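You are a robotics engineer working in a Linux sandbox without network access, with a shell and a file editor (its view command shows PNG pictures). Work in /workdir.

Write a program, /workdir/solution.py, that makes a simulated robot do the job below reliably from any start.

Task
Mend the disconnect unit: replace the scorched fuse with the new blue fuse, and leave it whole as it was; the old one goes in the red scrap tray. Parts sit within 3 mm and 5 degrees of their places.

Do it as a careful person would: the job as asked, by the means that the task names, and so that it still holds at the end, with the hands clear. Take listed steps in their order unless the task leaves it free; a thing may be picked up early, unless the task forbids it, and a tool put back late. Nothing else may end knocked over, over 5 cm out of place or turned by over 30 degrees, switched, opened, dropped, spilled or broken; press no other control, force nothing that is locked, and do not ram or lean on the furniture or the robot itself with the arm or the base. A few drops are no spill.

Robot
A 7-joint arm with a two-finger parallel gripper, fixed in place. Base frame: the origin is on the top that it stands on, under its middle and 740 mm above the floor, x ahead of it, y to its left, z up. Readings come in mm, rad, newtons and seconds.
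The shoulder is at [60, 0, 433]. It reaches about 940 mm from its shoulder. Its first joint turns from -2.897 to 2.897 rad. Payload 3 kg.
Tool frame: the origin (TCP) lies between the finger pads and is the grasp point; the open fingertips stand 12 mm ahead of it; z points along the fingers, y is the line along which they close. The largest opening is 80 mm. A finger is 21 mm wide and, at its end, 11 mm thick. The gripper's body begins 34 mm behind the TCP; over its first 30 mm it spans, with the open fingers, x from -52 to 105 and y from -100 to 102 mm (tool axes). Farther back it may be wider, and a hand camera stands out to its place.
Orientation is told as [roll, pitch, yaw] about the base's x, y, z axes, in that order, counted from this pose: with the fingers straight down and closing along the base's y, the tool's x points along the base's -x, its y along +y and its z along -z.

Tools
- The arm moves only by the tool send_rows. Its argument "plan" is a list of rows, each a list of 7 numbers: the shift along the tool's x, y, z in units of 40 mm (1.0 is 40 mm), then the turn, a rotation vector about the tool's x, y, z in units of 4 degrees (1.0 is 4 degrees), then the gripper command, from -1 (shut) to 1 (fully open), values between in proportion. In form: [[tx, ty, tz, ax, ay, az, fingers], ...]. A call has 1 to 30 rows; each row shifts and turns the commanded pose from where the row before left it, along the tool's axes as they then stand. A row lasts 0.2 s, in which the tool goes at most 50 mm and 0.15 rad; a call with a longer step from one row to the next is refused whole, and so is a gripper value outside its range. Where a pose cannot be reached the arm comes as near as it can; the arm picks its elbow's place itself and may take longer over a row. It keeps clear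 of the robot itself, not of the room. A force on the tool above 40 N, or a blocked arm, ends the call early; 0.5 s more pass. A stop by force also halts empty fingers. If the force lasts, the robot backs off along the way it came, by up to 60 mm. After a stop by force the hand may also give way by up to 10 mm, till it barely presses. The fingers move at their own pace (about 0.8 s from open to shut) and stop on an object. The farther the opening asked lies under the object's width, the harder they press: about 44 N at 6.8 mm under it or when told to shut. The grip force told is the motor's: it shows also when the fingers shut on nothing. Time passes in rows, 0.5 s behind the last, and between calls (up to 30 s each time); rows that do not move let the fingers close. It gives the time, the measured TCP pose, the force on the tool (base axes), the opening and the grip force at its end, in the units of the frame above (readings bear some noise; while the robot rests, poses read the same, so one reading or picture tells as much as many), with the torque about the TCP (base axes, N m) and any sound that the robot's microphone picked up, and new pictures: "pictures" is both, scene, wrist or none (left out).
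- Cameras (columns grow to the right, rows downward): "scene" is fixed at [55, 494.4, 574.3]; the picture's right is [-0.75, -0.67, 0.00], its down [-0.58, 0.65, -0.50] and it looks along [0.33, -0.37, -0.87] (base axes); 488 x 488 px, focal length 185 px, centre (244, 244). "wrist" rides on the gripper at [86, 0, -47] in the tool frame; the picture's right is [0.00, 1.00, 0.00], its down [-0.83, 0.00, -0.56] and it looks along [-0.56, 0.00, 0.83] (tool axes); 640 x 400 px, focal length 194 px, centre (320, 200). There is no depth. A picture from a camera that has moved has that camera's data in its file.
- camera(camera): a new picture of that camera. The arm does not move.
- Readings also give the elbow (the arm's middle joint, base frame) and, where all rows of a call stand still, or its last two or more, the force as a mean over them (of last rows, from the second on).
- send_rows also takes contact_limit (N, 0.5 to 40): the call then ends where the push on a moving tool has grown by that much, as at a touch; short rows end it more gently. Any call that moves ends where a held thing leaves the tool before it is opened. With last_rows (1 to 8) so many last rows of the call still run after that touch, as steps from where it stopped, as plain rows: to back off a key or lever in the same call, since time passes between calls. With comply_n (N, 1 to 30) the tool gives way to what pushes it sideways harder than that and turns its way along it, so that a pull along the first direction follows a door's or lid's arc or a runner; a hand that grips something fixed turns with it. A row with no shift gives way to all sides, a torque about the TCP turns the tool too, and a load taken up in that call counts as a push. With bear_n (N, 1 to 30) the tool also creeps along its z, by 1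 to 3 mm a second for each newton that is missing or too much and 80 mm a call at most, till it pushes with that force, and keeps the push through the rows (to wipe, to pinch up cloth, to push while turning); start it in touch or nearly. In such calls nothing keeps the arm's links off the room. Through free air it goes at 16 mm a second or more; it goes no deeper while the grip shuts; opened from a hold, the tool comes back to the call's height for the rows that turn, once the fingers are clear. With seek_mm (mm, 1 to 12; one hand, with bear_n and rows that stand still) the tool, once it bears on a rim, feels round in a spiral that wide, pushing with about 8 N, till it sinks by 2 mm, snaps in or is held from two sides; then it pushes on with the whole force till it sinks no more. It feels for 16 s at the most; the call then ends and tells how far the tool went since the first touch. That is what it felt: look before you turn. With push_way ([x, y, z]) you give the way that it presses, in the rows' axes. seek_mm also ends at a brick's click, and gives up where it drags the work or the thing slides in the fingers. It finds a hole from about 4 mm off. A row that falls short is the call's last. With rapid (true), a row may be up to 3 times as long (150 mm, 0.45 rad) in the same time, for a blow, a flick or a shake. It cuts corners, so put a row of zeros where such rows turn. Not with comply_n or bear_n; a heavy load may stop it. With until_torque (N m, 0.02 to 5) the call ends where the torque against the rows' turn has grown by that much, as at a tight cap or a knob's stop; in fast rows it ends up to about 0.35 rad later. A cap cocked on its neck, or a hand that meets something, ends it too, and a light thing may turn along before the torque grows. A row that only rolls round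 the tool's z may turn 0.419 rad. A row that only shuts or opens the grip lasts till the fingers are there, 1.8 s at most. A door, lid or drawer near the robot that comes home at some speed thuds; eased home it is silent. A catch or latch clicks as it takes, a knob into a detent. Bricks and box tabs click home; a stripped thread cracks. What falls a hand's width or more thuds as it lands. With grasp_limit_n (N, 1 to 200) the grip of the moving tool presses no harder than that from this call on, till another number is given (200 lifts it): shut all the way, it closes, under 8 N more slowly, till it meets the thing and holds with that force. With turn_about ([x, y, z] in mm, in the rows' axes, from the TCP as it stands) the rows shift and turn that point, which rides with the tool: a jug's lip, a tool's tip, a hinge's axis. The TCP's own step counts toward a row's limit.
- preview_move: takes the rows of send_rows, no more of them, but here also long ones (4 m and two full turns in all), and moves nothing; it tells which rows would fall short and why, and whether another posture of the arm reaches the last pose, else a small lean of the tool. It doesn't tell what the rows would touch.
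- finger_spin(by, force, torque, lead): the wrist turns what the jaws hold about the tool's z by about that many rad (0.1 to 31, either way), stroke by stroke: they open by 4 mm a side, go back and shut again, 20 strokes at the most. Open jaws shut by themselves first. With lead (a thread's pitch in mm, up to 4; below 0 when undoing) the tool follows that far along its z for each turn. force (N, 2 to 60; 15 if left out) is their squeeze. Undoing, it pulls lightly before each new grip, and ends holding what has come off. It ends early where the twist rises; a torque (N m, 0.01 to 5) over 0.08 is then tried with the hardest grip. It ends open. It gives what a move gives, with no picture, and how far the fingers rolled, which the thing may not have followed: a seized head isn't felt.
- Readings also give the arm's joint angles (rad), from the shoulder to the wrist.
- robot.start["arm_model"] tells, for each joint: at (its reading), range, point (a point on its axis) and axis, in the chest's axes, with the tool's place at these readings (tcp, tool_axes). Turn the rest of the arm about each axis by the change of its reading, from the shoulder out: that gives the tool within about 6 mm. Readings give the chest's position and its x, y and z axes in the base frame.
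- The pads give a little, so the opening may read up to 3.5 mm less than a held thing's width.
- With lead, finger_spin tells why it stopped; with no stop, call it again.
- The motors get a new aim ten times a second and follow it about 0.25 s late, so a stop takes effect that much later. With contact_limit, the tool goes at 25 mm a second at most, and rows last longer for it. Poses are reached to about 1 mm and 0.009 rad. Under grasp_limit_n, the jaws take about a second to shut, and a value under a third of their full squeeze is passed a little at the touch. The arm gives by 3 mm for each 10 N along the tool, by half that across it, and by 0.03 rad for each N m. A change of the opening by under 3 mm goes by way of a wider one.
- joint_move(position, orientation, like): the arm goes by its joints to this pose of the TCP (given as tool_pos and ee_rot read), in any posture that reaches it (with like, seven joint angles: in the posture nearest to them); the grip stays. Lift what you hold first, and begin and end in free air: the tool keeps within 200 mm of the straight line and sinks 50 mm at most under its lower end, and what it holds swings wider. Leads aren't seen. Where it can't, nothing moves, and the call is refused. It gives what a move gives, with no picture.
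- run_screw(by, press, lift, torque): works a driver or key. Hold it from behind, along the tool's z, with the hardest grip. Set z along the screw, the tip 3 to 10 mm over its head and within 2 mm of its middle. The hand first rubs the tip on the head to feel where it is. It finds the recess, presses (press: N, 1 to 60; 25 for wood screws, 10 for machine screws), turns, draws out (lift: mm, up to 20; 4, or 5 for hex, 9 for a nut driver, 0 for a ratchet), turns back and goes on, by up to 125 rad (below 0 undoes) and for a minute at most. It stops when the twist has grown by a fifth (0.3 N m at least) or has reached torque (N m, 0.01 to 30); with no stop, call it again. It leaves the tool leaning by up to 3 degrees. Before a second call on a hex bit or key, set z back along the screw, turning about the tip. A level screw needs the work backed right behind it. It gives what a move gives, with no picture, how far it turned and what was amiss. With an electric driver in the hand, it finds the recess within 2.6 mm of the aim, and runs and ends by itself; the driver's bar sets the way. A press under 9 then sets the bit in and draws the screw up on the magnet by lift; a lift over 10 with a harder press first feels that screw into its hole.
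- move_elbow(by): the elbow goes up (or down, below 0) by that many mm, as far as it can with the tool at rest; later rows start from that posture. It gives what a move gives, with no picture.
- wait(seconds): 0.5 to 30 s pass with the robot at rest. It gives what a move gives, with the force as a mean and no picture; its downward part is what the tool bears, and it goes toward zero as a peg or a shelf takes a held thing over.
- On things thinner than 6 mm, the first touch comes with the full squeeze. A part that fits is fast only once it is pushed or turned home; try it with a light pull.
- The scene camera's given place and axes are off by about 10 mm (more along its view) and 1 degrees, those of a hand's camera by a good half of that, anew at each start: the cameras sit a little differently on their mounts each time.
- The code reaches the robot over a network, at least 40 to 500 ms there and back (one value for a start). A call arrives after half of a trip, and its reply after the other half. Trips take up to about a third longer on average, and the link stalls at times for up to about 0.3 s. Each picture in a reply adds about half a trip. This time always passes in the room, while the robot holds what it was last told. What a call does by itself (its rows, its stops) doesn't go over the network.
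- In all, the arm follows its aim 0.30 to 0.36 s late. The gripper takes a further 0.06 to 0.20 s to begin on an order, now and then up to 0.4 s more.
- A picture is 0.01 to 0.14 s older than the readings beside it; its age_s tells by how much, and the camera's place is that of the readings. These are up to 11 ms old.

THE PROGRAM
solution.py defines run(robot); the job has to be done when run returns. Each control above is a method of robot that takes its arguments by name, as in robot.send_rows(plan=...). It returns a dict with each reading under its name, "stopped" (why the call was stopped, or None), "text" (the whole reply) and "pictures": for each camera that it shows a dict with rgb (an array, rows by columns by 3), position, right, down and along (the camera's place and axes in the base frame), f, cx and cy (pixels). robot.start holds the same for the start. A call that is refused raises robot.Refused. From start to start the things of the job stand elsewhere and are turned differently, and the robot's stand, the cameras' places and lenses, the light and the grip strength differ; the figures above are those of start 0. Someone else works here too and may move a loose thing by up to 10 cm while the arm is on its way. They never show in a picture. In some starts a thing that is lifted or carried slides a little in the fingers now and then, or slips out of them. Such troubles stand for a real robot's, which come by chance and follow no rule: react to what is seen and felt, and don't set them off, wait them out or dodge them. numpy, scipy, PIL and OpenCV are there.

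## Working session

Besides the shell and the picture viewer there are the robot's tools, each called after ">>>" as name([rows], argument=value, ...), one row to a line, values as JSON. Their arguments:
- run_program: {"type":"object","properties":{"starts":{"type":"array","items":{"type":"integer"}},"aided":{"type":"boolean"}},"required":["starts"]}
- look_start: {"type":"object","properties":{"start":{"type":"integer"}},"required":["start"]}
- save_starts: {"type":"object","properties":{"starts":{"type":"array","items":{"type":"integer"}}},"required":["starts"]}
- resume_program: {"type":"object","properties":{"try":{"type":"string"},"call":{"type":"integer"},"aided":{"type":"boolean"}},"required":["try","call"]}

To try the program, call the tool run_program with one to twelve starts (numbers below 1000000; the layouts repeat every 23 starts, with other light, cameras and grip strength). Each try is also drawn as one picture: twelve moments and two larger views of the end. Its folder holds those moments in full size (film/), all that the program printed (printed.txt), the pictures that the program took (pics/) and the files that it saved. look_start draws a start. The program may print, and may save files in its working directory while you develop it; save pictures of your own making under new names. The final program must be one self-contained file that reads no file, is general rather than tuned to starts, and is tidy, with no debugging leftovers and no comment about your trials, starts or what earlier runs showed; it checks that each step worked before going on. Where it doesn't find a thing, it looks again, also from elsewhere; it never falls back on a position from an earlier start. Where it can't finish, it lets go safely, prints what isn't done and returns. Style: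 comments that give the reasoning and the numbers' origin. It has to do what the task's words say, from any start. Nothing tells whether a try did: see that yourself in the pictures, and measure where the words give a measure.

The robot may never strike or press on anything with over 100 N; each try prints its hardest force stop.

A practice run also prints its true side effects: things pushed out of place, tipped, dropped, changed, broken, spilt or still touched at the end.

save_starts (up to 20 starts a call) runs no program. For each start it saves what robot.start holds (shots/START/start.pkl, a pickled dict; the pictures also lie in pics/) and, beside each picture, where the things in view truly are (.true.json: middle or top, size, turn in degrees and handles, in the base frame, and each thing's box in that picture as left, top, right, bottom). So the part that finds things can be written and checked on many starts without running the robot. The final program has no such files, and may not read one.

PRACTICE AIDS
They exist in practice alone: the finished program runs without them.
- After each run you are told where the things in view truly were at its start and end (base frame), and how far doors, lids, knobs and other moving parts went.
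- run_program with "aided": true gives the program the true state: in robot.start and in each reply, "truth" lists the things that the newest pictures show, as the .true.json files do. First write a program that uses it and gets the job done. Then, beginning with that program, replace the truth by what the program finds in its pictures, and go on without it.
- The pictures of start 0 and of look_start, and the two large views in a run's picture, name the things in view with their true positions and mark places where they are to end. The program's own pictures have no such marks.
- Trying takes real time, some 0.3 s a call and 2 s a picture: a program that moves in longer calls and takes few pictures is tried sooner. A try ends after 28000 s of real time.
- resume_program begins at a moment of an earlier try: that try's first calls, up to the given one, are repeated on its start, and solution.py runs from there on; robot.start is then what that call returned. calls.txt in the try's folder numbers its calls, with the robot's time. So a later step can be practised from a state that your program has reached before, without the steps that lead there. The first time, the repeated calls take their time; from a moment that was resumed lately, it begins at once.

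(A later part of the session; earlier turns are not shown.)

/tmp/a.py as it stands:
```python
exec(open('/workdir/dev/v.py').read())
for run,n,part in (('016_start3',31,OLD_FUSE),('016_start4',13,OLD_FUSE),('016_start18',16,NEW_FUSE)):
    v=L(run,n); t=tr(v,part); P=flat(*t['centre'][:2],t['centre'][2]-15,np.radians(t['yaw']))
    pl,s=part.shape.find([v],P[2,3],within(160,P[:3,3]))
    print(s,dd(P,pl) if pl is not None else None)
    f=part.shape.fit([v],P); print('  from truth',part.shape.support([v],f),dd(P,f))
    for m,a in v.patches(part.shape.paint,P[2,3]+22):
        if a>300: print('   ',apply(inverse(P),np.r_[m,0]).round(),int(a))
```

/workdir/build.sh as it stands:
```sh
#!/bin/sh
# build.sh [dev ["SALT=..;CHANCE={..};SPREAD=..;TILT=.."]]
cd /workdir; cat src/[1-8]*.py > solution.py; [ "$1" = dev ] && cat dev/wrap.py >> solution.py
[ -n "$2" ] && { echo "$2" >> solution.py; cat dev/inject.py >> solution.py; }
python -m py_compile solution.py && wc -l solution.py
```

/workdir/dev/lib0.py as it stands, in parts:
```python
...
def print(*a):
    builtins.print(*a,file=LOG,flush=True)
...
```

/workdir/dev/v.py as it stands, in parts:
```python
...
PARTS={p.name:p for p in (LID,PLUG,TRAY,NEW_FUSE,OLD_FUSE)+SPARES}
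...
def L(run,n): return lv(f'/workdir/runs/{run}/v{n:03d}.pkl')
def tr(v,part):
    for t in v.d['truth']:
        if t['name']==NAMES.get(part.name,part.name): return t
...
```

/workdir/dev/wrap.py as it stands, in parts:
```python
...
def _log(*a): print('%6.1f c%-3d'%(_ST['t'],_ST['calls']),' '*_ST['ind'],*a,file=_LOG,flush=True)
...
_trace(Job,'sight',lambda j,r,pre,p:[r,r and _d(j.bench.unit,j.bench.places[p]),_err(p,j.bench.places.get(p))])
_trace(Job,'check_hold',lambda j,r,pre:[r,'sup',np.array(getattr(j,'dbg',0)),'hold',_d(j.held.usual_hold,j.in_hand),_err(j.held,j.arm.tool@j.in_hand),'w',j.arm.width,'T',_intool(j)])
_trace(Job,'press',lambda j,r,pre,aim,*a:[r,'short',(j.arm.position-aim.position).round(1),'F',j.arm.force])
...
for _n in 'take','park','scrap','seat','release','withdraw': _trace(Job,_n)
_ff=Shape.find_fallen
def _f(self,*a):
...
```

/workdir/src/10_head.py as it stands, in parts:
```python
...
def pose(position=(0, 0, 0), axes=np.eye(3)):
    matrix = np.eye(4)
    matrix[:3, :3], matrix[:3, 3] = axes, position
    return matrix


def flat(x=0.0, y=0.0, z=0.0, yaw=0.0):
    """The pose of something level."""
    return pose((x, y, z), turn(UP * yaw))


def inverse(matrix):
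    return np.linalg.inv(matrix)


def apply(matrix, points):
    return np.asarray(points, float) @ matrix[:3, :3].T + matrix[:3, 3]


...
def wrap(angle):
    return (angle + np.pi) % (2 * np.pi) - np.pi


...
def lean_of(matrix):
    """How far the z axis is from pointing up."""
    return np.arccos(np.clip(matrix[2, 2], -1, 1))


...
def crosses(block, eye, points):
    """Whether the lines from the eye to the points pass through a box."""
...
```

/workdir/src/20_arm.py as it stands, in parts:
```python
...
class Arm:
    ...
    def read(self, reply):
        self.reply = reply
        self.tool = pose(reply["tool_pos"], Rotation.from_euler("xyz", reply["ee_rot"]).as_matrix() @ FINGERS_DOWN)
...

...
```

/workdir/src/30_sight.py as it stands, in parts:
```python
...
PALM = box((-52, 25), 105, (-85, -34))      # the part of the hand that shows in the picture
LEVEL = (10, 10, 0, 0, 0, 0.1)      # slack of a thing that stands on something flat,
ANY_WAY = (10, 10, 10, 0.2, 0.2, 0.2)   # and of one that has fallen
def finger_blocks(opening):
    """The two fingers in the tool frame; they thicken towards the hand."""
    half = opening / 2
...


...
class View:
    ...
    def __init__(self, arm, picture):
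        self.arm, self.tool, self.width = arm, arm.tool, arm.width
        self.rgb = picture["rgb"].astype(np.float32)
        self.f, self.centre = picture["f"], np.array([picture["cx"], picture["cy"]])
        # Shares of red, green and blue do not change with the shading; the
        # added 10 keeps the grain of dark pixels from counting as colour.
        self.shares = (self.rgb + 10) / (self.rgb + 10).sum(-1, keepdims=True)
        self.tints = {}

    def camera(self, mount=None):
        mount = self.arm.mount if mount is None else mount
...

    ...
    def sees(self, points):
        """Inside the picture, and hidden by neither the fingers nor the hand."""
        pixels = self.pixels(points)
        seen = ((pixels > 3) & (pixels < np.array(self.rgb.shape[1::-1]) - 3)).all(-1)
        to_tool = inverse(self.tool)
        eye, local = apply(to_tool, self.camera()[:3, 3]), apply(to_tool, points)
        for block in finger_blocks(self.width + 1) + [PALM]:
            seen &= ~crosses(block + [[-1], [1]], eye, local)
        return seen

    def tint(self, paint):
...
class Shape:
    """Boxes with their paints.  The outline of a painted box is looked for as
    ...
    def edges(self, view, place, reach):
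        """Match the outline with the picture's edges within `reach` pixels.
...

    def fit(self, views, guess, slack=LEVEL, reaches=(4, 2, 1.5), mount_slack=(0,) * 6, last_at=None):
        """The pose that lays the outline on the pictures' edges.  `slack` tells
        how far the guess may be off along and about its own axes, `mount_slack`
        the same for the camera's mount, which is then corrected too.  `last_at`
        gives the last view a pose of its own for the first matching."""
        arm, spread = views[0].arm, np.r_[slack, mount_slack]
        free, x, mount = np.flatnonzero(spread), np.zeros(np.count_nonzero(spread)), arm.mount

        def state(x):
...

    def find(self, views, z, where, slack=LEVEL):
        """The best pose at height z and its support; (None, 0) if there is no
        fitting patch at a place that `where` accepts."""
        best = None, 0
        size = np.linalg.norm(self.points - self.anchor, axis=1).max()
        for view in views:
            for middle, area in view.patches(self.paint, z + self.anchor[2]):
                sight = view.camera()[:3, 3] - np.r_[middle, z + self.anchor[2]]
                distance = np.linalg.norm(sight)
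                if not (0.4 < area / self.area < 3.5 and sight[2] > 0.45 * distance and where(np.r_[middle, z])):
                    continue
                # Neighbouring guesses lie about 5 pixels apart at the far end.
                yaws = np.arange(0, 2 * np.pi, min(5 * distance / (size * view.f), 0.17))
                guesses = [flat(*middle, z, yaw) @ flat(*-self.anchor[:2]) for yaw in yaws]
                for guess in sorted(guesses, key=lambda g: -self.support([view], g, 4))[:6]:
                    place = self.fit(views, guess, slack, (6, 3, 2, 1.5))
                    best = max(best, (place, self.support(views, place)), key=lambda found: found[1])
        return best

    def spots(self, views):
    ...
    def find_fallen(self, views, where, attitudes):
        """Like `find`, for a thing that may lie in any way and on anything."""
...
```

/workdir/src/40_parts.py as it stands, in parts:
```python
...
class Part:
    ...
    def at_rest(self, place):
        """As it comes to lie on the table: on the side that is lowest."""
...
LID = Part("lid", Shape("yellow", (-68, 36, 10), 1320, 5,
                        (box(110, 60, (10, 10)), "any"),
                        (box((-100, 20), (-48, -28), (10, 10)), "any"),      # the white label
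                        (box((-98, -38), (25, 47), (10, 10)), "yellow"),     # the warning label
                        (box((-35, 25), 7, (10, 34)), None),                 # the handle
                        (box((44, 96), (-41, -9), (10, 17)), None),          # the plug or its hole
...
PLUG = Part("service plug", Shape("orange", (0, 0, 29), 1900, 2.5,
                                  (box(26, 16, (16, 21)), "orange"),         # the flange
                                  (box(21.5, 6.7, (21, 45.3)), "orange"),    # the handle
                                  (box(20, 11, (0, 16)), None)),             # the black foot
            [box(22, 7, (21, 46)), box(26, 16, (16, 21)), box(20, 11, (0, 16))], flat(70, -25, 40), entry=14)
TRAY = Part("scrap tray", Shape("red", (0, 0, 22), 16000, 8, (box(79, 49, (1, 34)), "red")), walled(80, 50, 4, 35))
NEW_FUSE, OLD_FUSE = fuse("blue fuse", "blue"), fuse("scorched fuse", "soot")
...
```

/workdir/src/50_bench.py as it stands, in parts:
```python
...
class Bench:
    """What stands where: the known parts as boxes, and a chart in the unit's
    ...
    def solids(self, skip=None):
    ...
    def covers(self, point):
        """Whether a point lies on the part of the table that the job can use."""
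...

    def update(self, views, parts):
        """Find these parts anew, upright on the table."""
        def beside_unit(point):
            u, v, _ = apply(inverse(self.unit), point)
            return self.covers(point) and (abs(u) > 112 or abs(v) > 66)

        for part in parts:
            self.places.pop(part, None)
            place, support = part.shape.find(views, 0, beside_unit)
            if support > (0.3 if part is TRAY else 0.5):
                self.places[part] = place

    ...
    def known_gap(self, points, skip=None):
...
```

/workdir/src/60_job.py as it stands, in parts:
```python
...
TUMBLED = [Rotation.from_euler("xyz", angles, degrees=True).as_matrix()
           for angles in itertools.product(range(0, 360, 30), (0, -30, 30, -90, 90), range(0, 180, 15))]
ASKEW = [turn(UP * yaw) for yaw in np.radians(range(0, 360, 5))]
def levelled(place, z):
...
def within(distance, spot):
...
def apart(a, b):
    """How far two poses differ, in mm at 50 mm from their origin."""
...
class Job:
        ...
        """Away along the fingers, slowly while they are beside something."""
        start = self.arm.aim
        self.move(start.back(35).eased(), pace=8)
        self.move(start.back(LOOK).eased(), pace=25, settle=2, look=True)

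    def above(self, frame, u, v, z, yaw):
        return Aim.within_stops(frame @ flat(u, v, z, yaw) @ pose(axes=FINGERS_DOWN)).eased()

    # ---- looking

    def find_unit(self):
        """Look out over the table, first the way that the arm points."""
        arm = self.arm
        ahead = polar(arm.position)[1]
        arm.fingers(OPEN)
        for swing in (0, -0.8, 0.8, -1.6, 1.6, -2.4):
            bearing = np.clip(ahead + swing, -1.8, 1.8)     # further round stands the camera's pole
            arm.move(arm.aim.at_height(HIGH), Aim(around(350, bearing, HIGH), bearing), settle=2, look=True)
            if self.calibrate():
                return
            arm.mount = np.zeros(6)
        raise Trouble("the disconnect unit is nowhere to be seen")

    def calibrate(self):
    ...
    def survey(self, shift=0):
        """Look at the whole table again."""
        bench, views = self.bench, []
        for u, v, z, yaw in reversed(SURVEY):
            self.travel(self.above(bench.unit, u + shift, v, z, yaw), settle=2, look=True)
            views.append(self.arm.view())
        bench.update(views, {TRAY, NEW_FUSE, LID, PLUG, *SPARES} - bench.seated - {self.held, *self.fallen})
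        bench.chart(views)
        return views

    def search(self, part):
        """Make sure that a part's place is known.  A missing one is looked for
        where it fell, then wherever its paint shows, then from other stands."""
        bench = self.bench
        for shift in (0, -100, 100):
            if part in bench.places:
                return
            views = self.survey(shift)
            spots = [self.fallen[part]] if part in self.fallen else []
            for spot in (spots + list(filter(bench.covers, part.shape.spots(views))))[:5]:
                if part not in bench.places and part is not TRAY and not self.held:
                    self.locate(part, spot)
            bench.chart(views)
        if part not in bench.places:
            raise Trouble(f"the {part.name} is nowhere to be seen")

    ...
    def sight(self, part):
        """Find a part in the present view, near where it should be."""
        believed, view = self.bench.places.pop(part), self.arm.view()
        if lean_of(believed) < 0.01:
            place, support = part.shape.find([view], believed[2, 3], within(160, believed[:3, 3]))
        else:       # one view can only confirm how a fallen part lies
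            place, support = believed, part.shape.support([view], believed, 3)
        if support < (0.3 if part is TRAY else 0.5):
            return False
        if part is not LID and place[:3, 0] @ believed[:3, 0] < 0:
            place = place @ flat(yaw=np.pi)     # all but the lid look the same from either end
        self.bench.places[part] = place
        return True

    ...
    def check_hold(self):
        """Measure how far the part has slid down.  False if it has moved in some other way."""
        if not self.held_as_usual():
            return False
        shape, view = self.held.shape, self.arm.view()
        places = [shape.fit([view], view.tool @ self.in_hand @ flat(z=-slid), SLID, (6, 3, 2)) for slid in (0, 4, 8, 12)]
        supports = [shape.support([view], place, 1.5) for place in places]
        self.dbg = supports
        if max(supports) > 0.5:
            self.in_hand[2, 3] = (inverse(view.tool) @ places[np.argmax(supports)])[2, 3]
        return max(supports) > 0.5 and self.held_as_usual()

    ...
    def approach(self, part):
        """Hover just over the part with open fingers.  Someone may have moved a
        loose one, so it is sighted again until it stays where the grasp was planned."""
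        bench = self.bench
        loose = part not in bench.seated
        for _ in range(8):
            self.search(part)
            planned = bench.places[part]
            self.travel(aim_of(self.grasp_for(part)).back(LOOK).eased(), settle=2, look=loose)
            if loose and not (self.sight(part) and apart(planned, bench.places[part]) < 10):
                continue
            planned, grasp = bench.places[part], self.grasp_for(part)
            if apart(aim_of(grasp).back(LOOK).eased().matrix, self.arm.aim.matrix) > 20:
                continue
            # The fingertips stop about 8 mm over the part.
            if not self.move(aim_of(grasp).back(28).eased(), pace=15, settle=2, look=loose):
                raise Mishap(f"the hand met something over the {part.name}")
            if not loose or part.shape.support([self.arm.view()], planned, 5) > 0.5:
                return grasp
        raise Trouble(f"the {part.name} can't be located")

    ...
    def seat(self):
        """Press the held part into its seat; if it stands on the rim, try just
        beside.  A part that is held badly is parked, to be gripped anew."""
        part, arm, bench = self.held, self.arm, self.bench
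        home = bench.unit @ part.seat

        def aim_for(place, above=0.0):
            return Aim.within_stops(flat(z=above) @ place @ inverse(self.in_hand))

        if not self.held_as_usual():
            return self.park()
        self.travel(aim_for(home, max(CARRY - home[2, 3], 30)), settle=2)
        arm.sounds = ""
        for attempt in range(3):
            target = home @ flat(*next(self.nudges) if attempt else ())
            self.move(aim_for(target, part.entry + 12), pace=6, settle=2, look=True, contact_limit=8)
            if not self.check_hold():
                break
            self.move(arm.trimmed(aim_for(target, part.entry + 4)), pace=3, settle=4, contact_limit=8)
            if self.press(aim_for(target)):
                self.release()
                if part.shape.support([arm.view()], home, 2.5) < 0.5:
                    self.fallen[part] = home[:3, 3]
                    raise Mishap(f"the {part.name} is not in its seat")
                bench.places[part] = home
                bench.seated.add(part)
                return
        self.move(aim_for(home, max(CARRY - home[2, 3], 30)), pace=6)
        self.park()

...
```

```bash
cd /workdir && cp -r src /tmp/src_v2 && python - <<'E'
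import re
def sub(path, old, new):
    s=open(path).read(); assert s.count(old)==1,(path,old,s.count(old)); open(path,'w').write(s.replace(old,new))
p='src/30_sight.py'
sub(p,'''        self.tints = {}
''','''        self.tints = {}
        self.screens = []       # poses and boxes of things that are known to stand in the way
''')
sub(p,'''        """Inside the picture, and hidden by neither the fingers nor the hand."""
        pixels = self.pixels(points)
        seen = ((pixels > 3) & (pixels < np.array(self.rgb.shape[1::-1]) - 3)).all(-1)
        to_tool = inverse(self.tool)
        eye, local = apply(to_tool, self.camera()[:3, 3]), apply(to_tool, points)
        for block in finger_blocks(self.width + 1) + [PALM]:
            seen &= ~crosses(block + [[-1], [1]], eye, local)
        return seen
''','''        """Inside the picture, and hidden by neither the hand nor a screen."""
        pixels = self.pixels(points)
        seen = ((pixels > 3) & (pixels < np.array(self.rgb.shape[1::-1]) - 3)).all(-1)
        for place, blocks in self.screens + [(self.tool, finger_blocks(self.width + 1) + [PALM])]:
            eye, local = apply(inverse(place), self.camera()[:3, 3]), apply(inverse(place), points)
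            corners = np.moveaxis(blocks, 0, 1).reshape(2, -1, *[1] * (local.ndim - 1), 3)
            seen &= ~crosses((corners[0] - margin, corners[1] + margin), eye, local).any(0)
        return seen
'''.replace('margin','1'))
sub(p,'''    def fit(self, views''','''    def is_gone(self, view, place, reach):
        """Whether a fair length of the outline should show, and under half of it does."""
        matched, _, _, shown = self.edges(view, place, reach)
        return shown > 25 and len(matched) < shown / 2

    def fit(self, views''')
sub(p,'''    def find(self, views, z, where, slack=LEVEL):''','''    def best_fit(self, views, guesses, slack):
        """The best pose from these guesses, and its support.  A fit may catch on
        the next of several parallel edges, so it is also tried from 8 mm aside."""
        def fitted(guess):
            place = self.fit(views, guess, slack, (6, 3, 2, 1.5))
            return place, self.support(views, place)

        best = max(map(fitted, guesses), key=lambda found: found[1], default=(None, 0))
        for axis, step in itertools.product(np.flatnonzero(slack[:3]), (8, -8)):
            if 0.25 < best[1] < 0.85:
                best = max(best, fitted(best[0] @ pose(step * np.eye(3)[axis])), key=lambda found: found[1])
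        return best

    def find(self, views, z, where, slack=LEVEL):''')
sub(p,'''        best = None, 0
        size = ''','''        guesses = []
        size = ''')
sub(p,'''                guesses = [flat(*middle, z, yaw) @ flat(*-self.anchor[:2]) for yaw in yaws]
                for guess in sorted(guesses, key=lambda g: -self.support([view], g, 4))[:6]:
                    place = self.fit(views, guess, slack, (6, 3, 2, 1.5))
                    best = max(best, (place, self.support(views, place)), key=lambda found: found[1])
        return best
''','''                turned = [flat(*middle, z, yaw) @ flat(*-self.anchor[:2]) for yaw in yaws]
                guesses += sorted(turned, key=lambda guess: -self.support([view], guess, 4))[:6]
        return self.best_fit(views, guesses, slack)
''')
sub(p,'''        best = None, 0
        for spot in list(filter(where, self.spots(views)))[:3]:
            guesses = [pose(spot, axes) @ pose(-self.anchor) for axes in attitudes]
            for guess in sorted(guesses, key=lambda g: -self.support(views, g, 5))[:12]:
                place = self.fit(views, guess, ANY_WAY, (8, 5, 3, 2, 1.5))
                best = max(best, (place, self.support(views, place)), key=lambda found: found[1])
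        return best''','''        guesses = []
        for spot in list(filter(where, self.spots(views)))[:3]:
            turned = [pose(spot, axes) @ pose(-self.anchor) for axes in attitudes]
            guesses += sorted(turned, key=lambda guess: -self.support(views, guess, 5))[:12]
        return self.best_fit(views, guesses, ANY_WAY)''')
p='src/60_job.py'
sub(p,'''    # ---- looking
''','''    # ---- looking

    def look_for(self, part):
        """The present view, in which all other known things may hide the part."""
        view = self.arm.view()
        view.screens = self.bench.solids(skip=part)
        return view
''')
sub(p,'''            spots = [self.fallen[part]] if part in self.fallen else []
            for spot in (spots + list(filter(bench.covers, part.shape.spots(views))))[:5]:
''','''            last = self.fallen.get(part, bench.unit[:3, 3])
            spots = [last] + list(filter(bench.is_vacant, part.shape.spots(views)))
            for spot in sorted(spots, key=lambda s: 140 if s is last else np.linalg.norm((s - last)[:2]))[:5]:
''')
sub(p,'''            views.append(self.arm.view())
        place, support = part.shape.find_fallen(views, within(110, spot), ASKEW if part is LID else TUMBLED)
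        if support > 0.5:
            rest = part.at_rest(place)
            bench.places[part] = part.shape.fit(views, rest) if lean_of(rest) < 0.01 and apart(rest, place) < 7 else place
            self.fallen.pop(part, None)
''','''            views.append(self.look_for(part))
        place, support = part.shape.find_fallen(views, lambda point: within(130, spot)(point) and bench.is_vacant(point),
                                                ASKEW if part is LID else TUMBLED)
        if support > 0.5:
            # If it fits about as well standing on the table, that is how it is.
            standing = part.shape.fit(views, levelled(place, 0))
            bench.places[part] = standing if part.shape.support(views, standing) > 0.9 * support else place
            self.fallen.pop(part, None)
''')
sub(p,'''        believed, view = self.bench.places.pop(part), self.arm.view()
        if lean_of(believed) < 0.01:
            place, support = part.shape.find([view], believed[2, 3], within(160, believed[:3, 3]))
        else:       # one view can only confirm how a fallen part lies
            place, support = believed, part.shape.support([view], believed, 3)
        if support < (0.3 if part is TRAY else 0.5):
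            return False
''','''        believed, view = self.bench.places.pop(part), self.look_for(part)
        place, support = None, 0
        if lean_of(believed) < 0.01:
            place, support = part.shape.find([view], believed[2, 3], within(160, believed[:3, 3]))
        if support < (0.3 if part is TRAY else 0.5):
            # One view can only confirm a part that is half hidden or does not stand upright.
            if part.shape.is_gone(view, believed, 3):
                return False
            place = believed
''')
sub(p,'''            if not loose or part.shape.support([self.arm.view()], planned, 5) > 0.5:''','''            if not (loose and part.shape.is_gone(self.look_for(part), planned, 5)):''')
sub(p,'''                if part.shape.support([arm.view()], home, 2.5) < 0.5:''','''                if part.shape.is_gone(self.look_for(part), home, 2.5):''')
sub(p,'''        self.dbg = supports
''','')
p='src/50_bench.py'
sub(p,'''    def update(self''','''    def is_vacant(self, point):
        """Whether a lost part could be there: over the table, and in no known thing."""
        return self.covers(point) and self.known_gap(point) > 3

    def update(self''')
p='dev/wrap.py'
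sub(p,"'sup',np.array(getattr(j,'dbg',0)),","")
sub(p,'''_ff=Shape.find_fallen''','''_ig=Shape.is_gone
def _g(self,view,place,reach):
    m=self.edges(view,place,reach); r=_ig(self,view,place,reach); _log('gone' if r else 'there',len(m[0]),'of',m[3]); return r
Shape.is_gone=_g
_ff=Shape.find_fallen''')
E
python /tmp/a.py | grep -v '^    '; cat > /tmp/b.py <<'E'
exec(open('/workdir/dev/v.py').read())
import time
def screens(v,part): 
    b=Bench(v.d['unit']); b.places={PARTS[k]:m for k,m in v.d['places'].items()}; v.screens=b.solids(part); return b
for run,ns,part in (('016_start3',(56,57,58),PLUG),('016_start3',(35,36,37),OLD_FUSE),('016_start18',(20,21,22),NEW_FUSE),('016_start4',(17,18,19),OLD_FUSE),('016_start11',(14,15,16),LID)):
    vs=[L(run,n) for n in ns]
    for v in vs: b=screens(v,part)
    t=time.time(); pl,s=part.shape.find_fallen(vs,b.is_vacant,ASKEW if part is LID else TUMBLED)
    T=tr(vs[-1],part)
    print(run,part.name,'%.2f'%s,pl is not None and (np.array(T['centre'])-apply(pl,part.middle),np.degrees(lean_of(pl)),T['tilt']),'%.1fs'%(time.time()-t))
E
python /tmp/b.py
```

```text
0.7326732673267327 [  -0.1   -0.2    0.    -0.    -0.  -179.7]
  from truth 0.7524752475247525 [-0.2 -0.3  0.   0.   0.   0.3]
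0.48484848484848486 [23.5 -1.7  0.   0.   0.  -1.5]
  from truth 0.6089108910891089 [-0.4 -0.8  0.   0.   0.   0.6]
0.7246376811594203 [  -0.4   -0.2    0.    -0.    -0.  -179.7]
  from truth 0.7299270072992701 [-0.4 -0.2  0.   0.   0.   0.3]
016_start3 service plug 0.86 (array([-1.1 ,  0.1 , -0.53]), np.float64(91.78291800054203), 92) 24.2s
016_start3 scorched fuse 0.79 (array([ 0.43, -0.34,  2.66]), np.float64(0.7863599211157469), 0) 39.4s
016_start18 blue fuse 0.73 (array([ 0.2 ,  0.58, -0.43]), np.float64(6.530599917636028), 0) 19.2s
016_start4 scorched fuse 0.57 (array([-244.96,   81.18,   -3.06]), np.float64(102.6573798788146), 0) 17.0s
016_start11 lid 0.00 False 0.2s
```

```bash
cd /workdir && cat > dev/sub.py <<'E'
def sub(path, old, new):
    path='/workdir/'+path; s=open(path).read(); assert s.count(old)==1,(path,old,s.count(old)); open(path,'w').write(s.replace(old,new))
E
python - <<'E'
exec(open('/workdir/dev/sub.py').read())
p='src/30_sight.py'
sub(p,'''        def fitted(guess):
            place = self.fit(views, guess, slack, (6, 3, 2, 1.5))
            return place, self.support(views, place)

        best = max(map(fitted, guesses), key=lambda found: found[1], default=(None, 0))
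        for axis, step in itertools.product(np.flatnonzero(slack[:3]), (8, -8)):
            if 0.25 < best[1] < 0.85:
                best = max(best, fitted(best[0] @ pose(step * np.eye(3)[axis])), key=lambda found: found[1])
        return best
''','''        best = None, 0
        for _ in range(3):
            places = [self.fit(views, guess, slack, (6, 3, 2, 1.5)) for guess in guesses]
            before, best = best[1], max([best] + [(place, self.support(views, place)) for place in places],
                                        key=lambda found: found[1])
            if not max(before + 0.03, 0.25) < best[1] < 0.85:
                break
            guesses = [best[0] @ pose(step * np.eye(3)[axis]) for axis in np.flatnonzero(slack[:3]) for step in (8, -8)]
        return best
''')
E
python /tmp/a.py | grep -v '^    '; ./build.sh dev "SALT=1;CHANCE={'service plug':.6,'lid':.2,'scorched fuse':.6,'blue fuse':.6};SPREAD=25;TILT=0.9"
```

```text
0.7326732673267327 [  -0.1   -0.2    0.    -0.    -0.  -179.7]
  from truth 0.7524752475247525 [-0.2 -0.3  0.   0.   0.   0.3]
0.6089108910891089 [-0.4 -0.8  0.   0.   0.   0.6]
  from truth 0.6089108910891089 [-0.4 -0.8  0.   0.   0.   0.6]
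0.7246376811594203 [  -0.4   -0.2    0.    -0.    -0.  -179.7]
  from truth 0.7299270072992701 [-0.4 -0.2  0.   0.   0.   0.3]
1361 solution.py
```

>>> run_program(starts=[0,2,5,7,8,10], aided=true)

```text
start 0: the program ran to its end; ended at 616 s after 171 calls; force stops 0; side effects: none; picture: runs/017_start0/film.png
truly, at the start (base frame, mm): blue fuse middle [97.0, 572.0, 15.0], turned -117.0 degrees; grey lid middle [130.0, 380.0, 61.0], turned 90.0 degrees; orange service plug middle [155.0, 450.0, 63.0], turned 90.0 degrees; red scrap tray top [-4.0, 353.0, 4.0], turned 95.0 degrees
truly, at the end (base frame, mm): grey lid middle [130.0, 380.0, 61.0], turned 90.0 degrees; orange service plug middle [155.0, 450.0, 63.0], turned -90.0 degrees; scorched fuse middle [-4.0, 353.0, 19.0], turned 94.0 degrees; red scrap tray top [-4.0, 353.0, 4.0], turned 95.0 degrees; yellow fuse middle [180.0, 620.0, 15.0], turned 90.0 degrees; red scrap tray middle [-4.0, 353.0, 18.0], turned 95.0 degrees; green fuse middle [20.0, 620.0, 15.0], turned 90.0 degrees
The service plug slipped out of the fingers; trying again.
The arm was stopped on its way; trying again.
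The arm was stopped on its way; trying again.
The arm was stopped on its way; trying again.

start 2: the program ran to its end; ended at 426 s after 133 calls; force stops 0; side effects: du plug on the floor; picture: runs/017_start2/film.png
truly, at the start (base frame, mm): blue fuse middle [586.0, 445.0, 15.0], turned 47.0 degrees; grey lid middle [431.0, 247.0, 61.0], turned 45.0 degrees; orange service plug middle [499.0, 279.0, 63.0], turned 45.0 degrees; red scrap tray top [296.0, 340.0, 4.0], turned 25.0 degrees; red scrap tray middle [296.0, 340.0, 18.0], turned 25.0 degrees; leaflet middle [113.0, 448.0, 133.0], turned 44.0 degrees; green fuse middle [523.0, 495.0, 15.0], turned 45.0 degrees; yellow fuse middle [636.0, 382.0, 15.0], turned 45.0 degrees
truly, at the end (base frame, mm): grey lid middle [431.0, 247.0, 61.0], turned 45.0 degrees; orange service plug middle [267.0, -18.0, -726.0], turned 0.0 degrees; scorched fuse middle [295.0, 340.0, 19.0], turned 25.0 degrees; red scrap tray top [296.0, 340.0, 4.0], turned 25.0 degrees; yellow fuse middle [636.0, 382.0, 15.0], turned 45.0 degrees; green fuse middle [523.0, 495.0, 15.0], turned 45.0 degrees; red scrap tray middle [296.0, 340.0, 18.0], turned 25.0 degrees
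The blue fuse slipped out of the fingers; trying again.
The lid slipped out of the fingers; trying again.
The service plug slipped out of the fingers; trying again.
Stopped: there is no free way for the arm.  Not done: put the service plug back.

start 5: the program ran to its end; ended at 207 s after 57 calls; force stops 0; side effects: none; picture: runs/017_start5/film.png
truly, at the start (base frame, mm): blue fuse middle [329.0, 545.0, 15.0], turned -66.0 degrees; grey lid middle [361.0, 318.0, 61.0], turned 45.0 degrees; orange service plug middle [428.0, 350.0, 63.0], turned 45.0 degrees; red scrap tray top [240.0, 431.0, 4.0], turned 39.0 degrees; leaflet middle [118.0, 614.0, 133.0], turned 34.0 degrees; red scrap tray middle [240.0, 431.0, 18.0], turned 39.0 degrees
truly, at the end (base frame, mm): blue fuse middle [329.0, 545.0, 15.0], turned -66.0 degrees; grey lid middle [361.0, 318.0, 61.0], turned 45.0 degrees; orange service plug middle [-25.0, 326.0, 14.0], turned 43.0 degrees; red scrap tray top [240.0, 431.0, 4.0], turned 39.0 degrees; leaflet middle [118.0, 614.0, 133.0], turned 34.0 degrees; red scrap tray middle [240.0, 431.0, 18.0], turned 39.0 degrees
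The service plug slipped out of the fingers; trying again.
The arm was stopped on its way; trying again.
The arm was stopped on its way; trying again.
The arm was stopped on its way; trying again.
The arm was stopped on its way; trying again.
The arm was stopped on its way; trying again.
The arm was stopped on its way; trying again.
The arm was stopped on its way; trying again.
The arm was stopped on its way; trying again.
The arm was stopped on its way; trying again.
Stopped: the service plug can't be got to its place.  Not done: pull the service plug; take the lid off; scrap the scorched fuse; fit the blue fuse; put the lid back; put the service plug back.

start 7: the program ran to its end; ended at 730 s after 180 calls; force stops 0; side effects: none; picture: runs/017_start7/film.png
truly, at the start (base frame, mm): blue fuse middle [399.0, 371.0, 15.0], turned -23.0 degrees; grey lid middle [467.0, 212.0, 61.0], turned 45.0 degrees; orange service plug middle [534.0, 244.0, 63.0], turned 45.0 degrees; red scrap tray top [270.0, 241.0, 4.0], turned 42.0 degrees; red scrap tray middle [270.0, 241.0, 18.0], turned 42.0 degrees; yellow fuse middle [672.0, 346.0, 15.0], turned 45.0 degrees
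truly, at the end (base frame, mm): grey lid middle [467.0, 212.0, 61.0], turned 45.0 degrees; orange service plug middle [534.0, 244.0, 63.0], turned 45.0 degrees; scorched fuse middle [270.0, 241.0, 19.0], turned 41.0 degrees; red scrap tray top [270.0, 241.0, 4.0], turned 42.0 degrees; yellow fuse middle [672.0, 346.0, 15.0], turned 45.0 degrees; green fuse middle [559.0, 460.0, 15.0], turned 45.0 degrees; red scrap tray middle [270.0, 241.0, 18.0], turned 42.0 degrees; leaflet middle [238.0, 538.0, 133.0], turned 30.0 degrees
The service plug slipped out of the fingers; trying again.
The lid slipped out of the fingers; trying again.
The scorched fuse slipped out of the fingers; trying again.
The blue fuse slipped out of the fingers; trying again.

start 8: the program ran to its end; ended at 174 s after 37 calls; force stops 0; side effects: none; picture: runs/017_start8/film.png
truly, at the start (base frame, mm): blue fuse middle [481.0, 389.0, 15.0], turned -53.0 degrees; grey lid middle [502.0, 177.0, 61.0], turned 45.0 degrees; orange service plug middle [569.0, 208.0, 63.0], turned 45.0 degrees; red scrap tray top [332.0, 297.0, 4.0], turned 34.0 degrees; red scrap tray middle [332.0, 297.0, 18.0], turned 34.0 degrees; yellow fuse middle [707.0, 311.0, 15.0], turned 45.0 degrees; green fuse middle [594.0, 424.0, 15.0], turned 45.0 degrees
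truly, at the end (base frame, mm): blue fuse middle [481.0, 389.0, 15.0], turned -53.0 degrees; grey lid middle [502.0, 177.0, 61.0], turned 45.0 degrees; orange service plug middle [678.0, 251.0, 14.0], turned 156.0 degrees; red scrap tray top [332.0, 297.0, 4.0], turned 34.0 degrees; yellow fuse middle [708.0, 312.0, 15.0], turned 44.0 degrees; green fuse middle [594.0, 424.0, 15.0], turned 45.0 degrees; red scrap tray middle [332.0, 297.0, 18.0], turned 34.0 degrees
The service plug slipped out of the fingers; trying again.
Stopped: there is no room on the table for the service plug.  Not done: pull the service plug; take the lid off; scrap the scorched fuse; fit the blue fuse; put the lid back; put the service plug back.

start 10: the program ran to its end; ended at 861 s after 234 calls; force stops 0; side effects: none; picture: runs/017_start10/film.png
truly, at the start (base frame, mm): blue fuse middle [261.0, 636.0, 15.0], turned -167.0 degrees; grey lid middle [180.0, 480.0, 61.0], turned 90.0 degrees; orange service plug middle [205.0, 550.0, 63.0], turned 90.0 degrees; red scrap tray top [41.0, 416.0, 4.0], turned 84.0 degrees; leaflet middle [-157.0, 438.0, 133.0], turned 92.0 degrees; red scrap tray middle [41.0, 416.0, 18.0], turned 84.0 degrees; green fuse middle [70.0, 720.0, 15.0], turned 90.0 degrees
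truly, at the end (base frame, mm): grey lid middle [180.0, 480.0, 61.0], turned 90.0 degrees; orange service plug middle [205.0, 550.0, 63.0], turned -90.0 degrees; scorched fuse middle [42.0, 416.0, 19.0], turned 84.0 degrees; red scrap tray top [41.0, 416.0, 4.0], turned 84.0 degrees; yellow fuse middle [229.0, 723.0, 15.0], turned 90.0 degrees; red scrap tray middle [41.0, 416.0, 18.0], turned 84.0 degrees; green fuse middle [70.0, 720.0, 15.0], turned 90.0 degrees; leaflet middle [-157.0, 438.0, 133.0], turned 92.0 degrees
The service plug slipped out of the fingers; trying again.
The lid slipped out of the fingers; trying again.
The blue fuse slipped out of the fingers; trying again.
The service plug slipped out of the fingers; trying again.
The service plug slipped out of the fingers; trying again.
```

```bash
cd /workdir && python dev/stat.py 017 | cut -c1-190 | awk '!seen[substr($0,18,60)]++ || /start/'
```

```text
/017_start0 615.8 c171  end; real 590 cpu 168
       58.2 c13  INJECT service plug [18.04 45.95 0. ] [13.43 9.05 0. ] 114.10454822148843
       99.7 c25  find_fallen support 0.79
       99.7 c25  -> at [170. -5. 22.] [145.2 -20.9 28.6 -24.3 97.1 21. ] truth-est [-0.3 0.5 1. ] yaw 0.4 tilt 99 vs 99
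      122.3 c27  -> cost 97 w 14.0 spare 10 roll 0 tool in part [-16. 0. 38.2 0. -73.5 -0. ]
      132.7 c31  service plug False hold [-31.8  -0.   11.6  -0.   73.5   0. ] truth-est [-0.7 -0. 
      183.8 c44  find_fallen support 0.24
      183.8 c44  -> at [ 168. -100. 37.] False
      198.7 c47  find_fallen support 0.25
      198.7 c47  -> at [ 146. -101. 26.] False
     STOP  213.6 c48  service plug
      213.6 c48  Mishap('the arm was stopped on its way')
      248.1 c55  -> at [ 168. -100. 36.] False
      262.2 c58  find_fallen support 0.32
     STOP  276.1 c59  service plug
      310.2 c66  find_fallen support 0.17
      326.1 c69  find_fallen support 0.33
     STOP  340.7 c70  service plug
      374.9 c77  find_fallen support 0.85
      374.9 c77  -> at [ 169. -100. 34.] [ 145.2 -101.6 17.6 -0.5 65.5 0.4] truth-est [0.4 0.1 0.7] yaw -0.3 tilt 67 vs 66
      395.9 c80  -> cost 48 w 14.0 spare 18 roll 0 tool in part [ -10. -0. 45.6 61.2 -0. -169.3]
      406.3 c84  service plug False hold [ 21.3  -0.   -3.5  -0.  -39.8  -0. ] truth-est [-0.4 -0.7
/017_start2 425.6 c133  end; real 403 cpu 91
      166.6 c53  INJECT blue fuse [-2.19 -7.96 0. ] [ 4.73 -0.43 0. ] 104.4440724455713
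      220.2 c65  find_fallen support 0.80
      220.2 c65  -> at [246. 26. 22.] [247.3 29.5 0. 0. 0. -34.2] truth-est [ 0.5 -0.3 0. ] yaw 0.2
      290.8 c86  INJECT lid [2.42 1.77 0. ] [2.5 1.8 0. ] 98.06904160774162
      340.6 c98  find_fallen support 0.98
      340.6 c98  -> at [118. 219. 10.] [192.3 201.3 0. 0. 0. 15.5] truth-est [0.2 0.2 0. ] yaw -0.5
      412.7 c126 INJECT service plug [-1.52 39.15 0. ] [-30.66 -24.55 0. ] 201.11353356282825
      424.6 c132 Trouble('there is no free way for the arm')
/017_start5 207.3 c57   end; real 261 cpu 69
       61.6 c13  INJECT service plug [-23.34 24.24 0. ] [ 16.99 -18.32 0. ] 120.16962336831716
      107.8 c25  find_fallen support 0.69
      107.8 c25  -> at [ 83. -40. 62.] [ 87.9 -16.9 75.7 108.5 -1.2 -2.2] truth-est [ 0. -0.2 0.8] yaw 0.9 tilt 109 vs 108
      126.3 c27  -> cost 69 w 52.0 spare 18 roll 0 tool in part [ 0. 8.1 19.5 -63.9 63.9 72.6]
      136.0 c31  service plug False hold [ 19.    0.   26.9  64.  -64.  -72.5] truth-est [ 0.1 -0.4
/017_start7 730.0 c180  end; real 671 cpu 195
       63.9 c13  INJECT service plug [ 67.51 -36.19 0. ] [ 3.61 -17.99 0. ] 107.74994409973952
      112.0 c25  find_fallen support 0.90
      112.0 c25  -> at [ 161. -100. 33.] [136.1 -99.9 28.9 3.7 98.6 -2.7] truth-est [ 0.3 -0.2 0.6] yaw 2.0 tilt 99 vs 99
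      137.7 c28  -> cost 71 w 14.0 spare 18 roll 0 tool in part [ -14.6 0. 34.2 124.1 -0. -130.4]
      149.7 c32  service plug False hold [ 33.9  -0.   20.7  -0.  -87.   -0. ] truth-est [ 0.2 -0.4
      217.8 c46  find_fallen support 0.95
      217.8 c46  -> at [186. 163. 25.] [187.4 163.7 0. 0. 0. -29.8] truth-est [ 0.1 -0.3 0. ] yaw -0.3
      251.6 c52  INJECT lid [4.37 2.75 0. ] [-0.06 0.07 0. ] 91.92188135824284
      300.7 c64  -> at [-56. 24. 51.] [13.1 -9.7 45. -2.5 -1.4 1.5] truth-est [-0.3 -0.5 0. ] yaw -0.6 tilt 3 vs 3
      360.5 c83  INJECT scorched fuse [ -7.02 -13.26 0. ] [9.73 8.37 0. ] 91.064963730493
      416.5 c95  find_fallen support 0.60
      416.5 c95  -> at [-54. -15. 135.] [-43.3 -0.2 25.9 1.2 10. -0.1] truth-est [-0.8 0.2 -2.9] yaw 0.9 tilt 21 vs 10
      463.9 c101 scorched fuse False hold [-2.   0.  -4.4  0.   9.9 -0. ] truth-est [-1.3 -0.3 -3.2]
      506.3 c115 INJECT blue fuse [ 5.18 -0.2 0. ] [16.17 4.32 0. ] 104.93458787184466
      567.2 c127 find_fallen support 0.84
      567.2 c127 -> at [ 88. 174. 25.] [ 87.7 178.5 0. 0. 0. 8.7] truth-est [ 0. -0. 0.] yaw 0.2
/017_start8 174.2 c37   end; real 297 cpu 114
       58.6 c13  INJECT service plug [ 2.15 27.1 0. ] [ -5.57 -22.58 0. ] 114.39202619825183
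      100.8 c25  find_fallen support 0.96
      100.8 c25  -> at [183. -69. 13.] [156. -80.4 22. 69.2 101. 70. ] truth-est [-0.5 0. 0.5] yaw -0.5 tilt 109 vs 110
      119.9 c27  -> cost 124 w 52.0 spare 18 roll 0 tool in part [ 0. 8.1 17.3 -75.4 -75.4 -65.1]
      130.7 c31  service plug False hold [-18.5   0.   33.   75.3  75.3  65.2] truth-est [0.5 0.1 0
      130.7 c31  Trouble('there is no room on the table for the service plug'
017_start10 860.9 c234  end; real 765 cpu 213
       64.7 c13  INJECT service plug [ 17.08 -20.48 0. ] [-13.96 38.41 0. ] 114.48389373668567
      113.1 c25  find_fallen support 0.41
      113.1 c25  -> at [ 45. -17. 77.] False
      135.3 c28  find_fallen support 0.64
      135.3 c28  -> at [ 40. -14. 89.] [ 52.6 -25.1 60.7 -45.3 -24.6 52.4] truth-est [ 0.1 -0.1 0.5] yaw -2.4 tilt 54 vs 50
      157.9 c30  -> cost 38 w 44.0 spare 18 roll 0 tool in part [ 0. -2.5 39.2 18.7 18.7 -88.6]
      167.9 c34  service plug False hold [ 13.2   0.    0.1 -18.7 -18.7  88.6] truth-est [-0.4 -0.4
      203.4 c47  INJECT lid [-7.88 4.69 0. ] [ 4.95 -1.14 0. ] 103.90915229587257
      250.7 c59  find_fallen support 0.97
      250.7 c59  -> at [-53. 48. 54.] [13.7 11.1 44. -0.1 0. -1.1] truth-est [ 0.1 -0.3 0. ] yaw -0.1
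      351.9 c92  INJECT blue fuse [-33.92 8.38 0. ] [8.98 3.81 0. ] 90.65795833298783
      405.9 c104 find_fallen support 0.68
      405.9 c104 -> at [184. -15. 26.] [183.6 -13.8 0. 0. 0. 6.7] truth-est [ 0. -0.9 0. ] yaw -0.9
     slide blue fuse: (-4,6,0) (-4,11,3)
     slide lid: (-3,7,0) (-4,12,0)
      551.0 c158 INJECT service plug [ 6.36 34.03 0. ] [-1.19 4.56 0. ] 105.73981153688486
      601.7 c170 find_fallen support 0.93
      601.7 c170 -> at [117. 191. 29.] [118.6 161.9 28.2 -72.2 -78.6 -61.5] truth-est [0.7 0.7 0.9] yaw -1.0 tilt 99 vs 99
      634.4 c172 -> cost 76 w 22.0 spare 18 roll 0 tool in part [12.1 0. 1. 0. 99.3 -0. ]
      645.6 c176 service plug False hold [  2.1   0.   27.3  -0.  -99.1  -0. ] truth-est [1.2 0.5 1
      701.9 c189 find_fallen support 0.82
      701.9 c189 -> at [204. 33. 29.] [210.3 10.4 16.6 -41.9 -56.1 -66.8] truth-est [ 0. -0.4 2.1] yaw 1.1 tilt 67 vs 65
      719.2 c191 -> cost 27 w 14.0 spare 18 roll 0 tool in part [10. 0. 45.6 -0. 39.7 0. ]
      730.6 c195 service plug False hold [ 22.7   0.   -4.7   0.  -39.7   0. ] truth-est [0.6 0.4 2
     DROP service plug at  770.6 c208 w 0.0 z 108.1
      770.6 c208 Mishap('the service plug slipped out of the fingers')
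      805.8 c215 find_fallen support 0.88
      805.8 c215 -> at [ 99. 135. 23.] [100.3 135.4 -1.6 0.3 -0.3 -33. ] truth-est [-0.1 0.3 1.6] yaw -0.1
```

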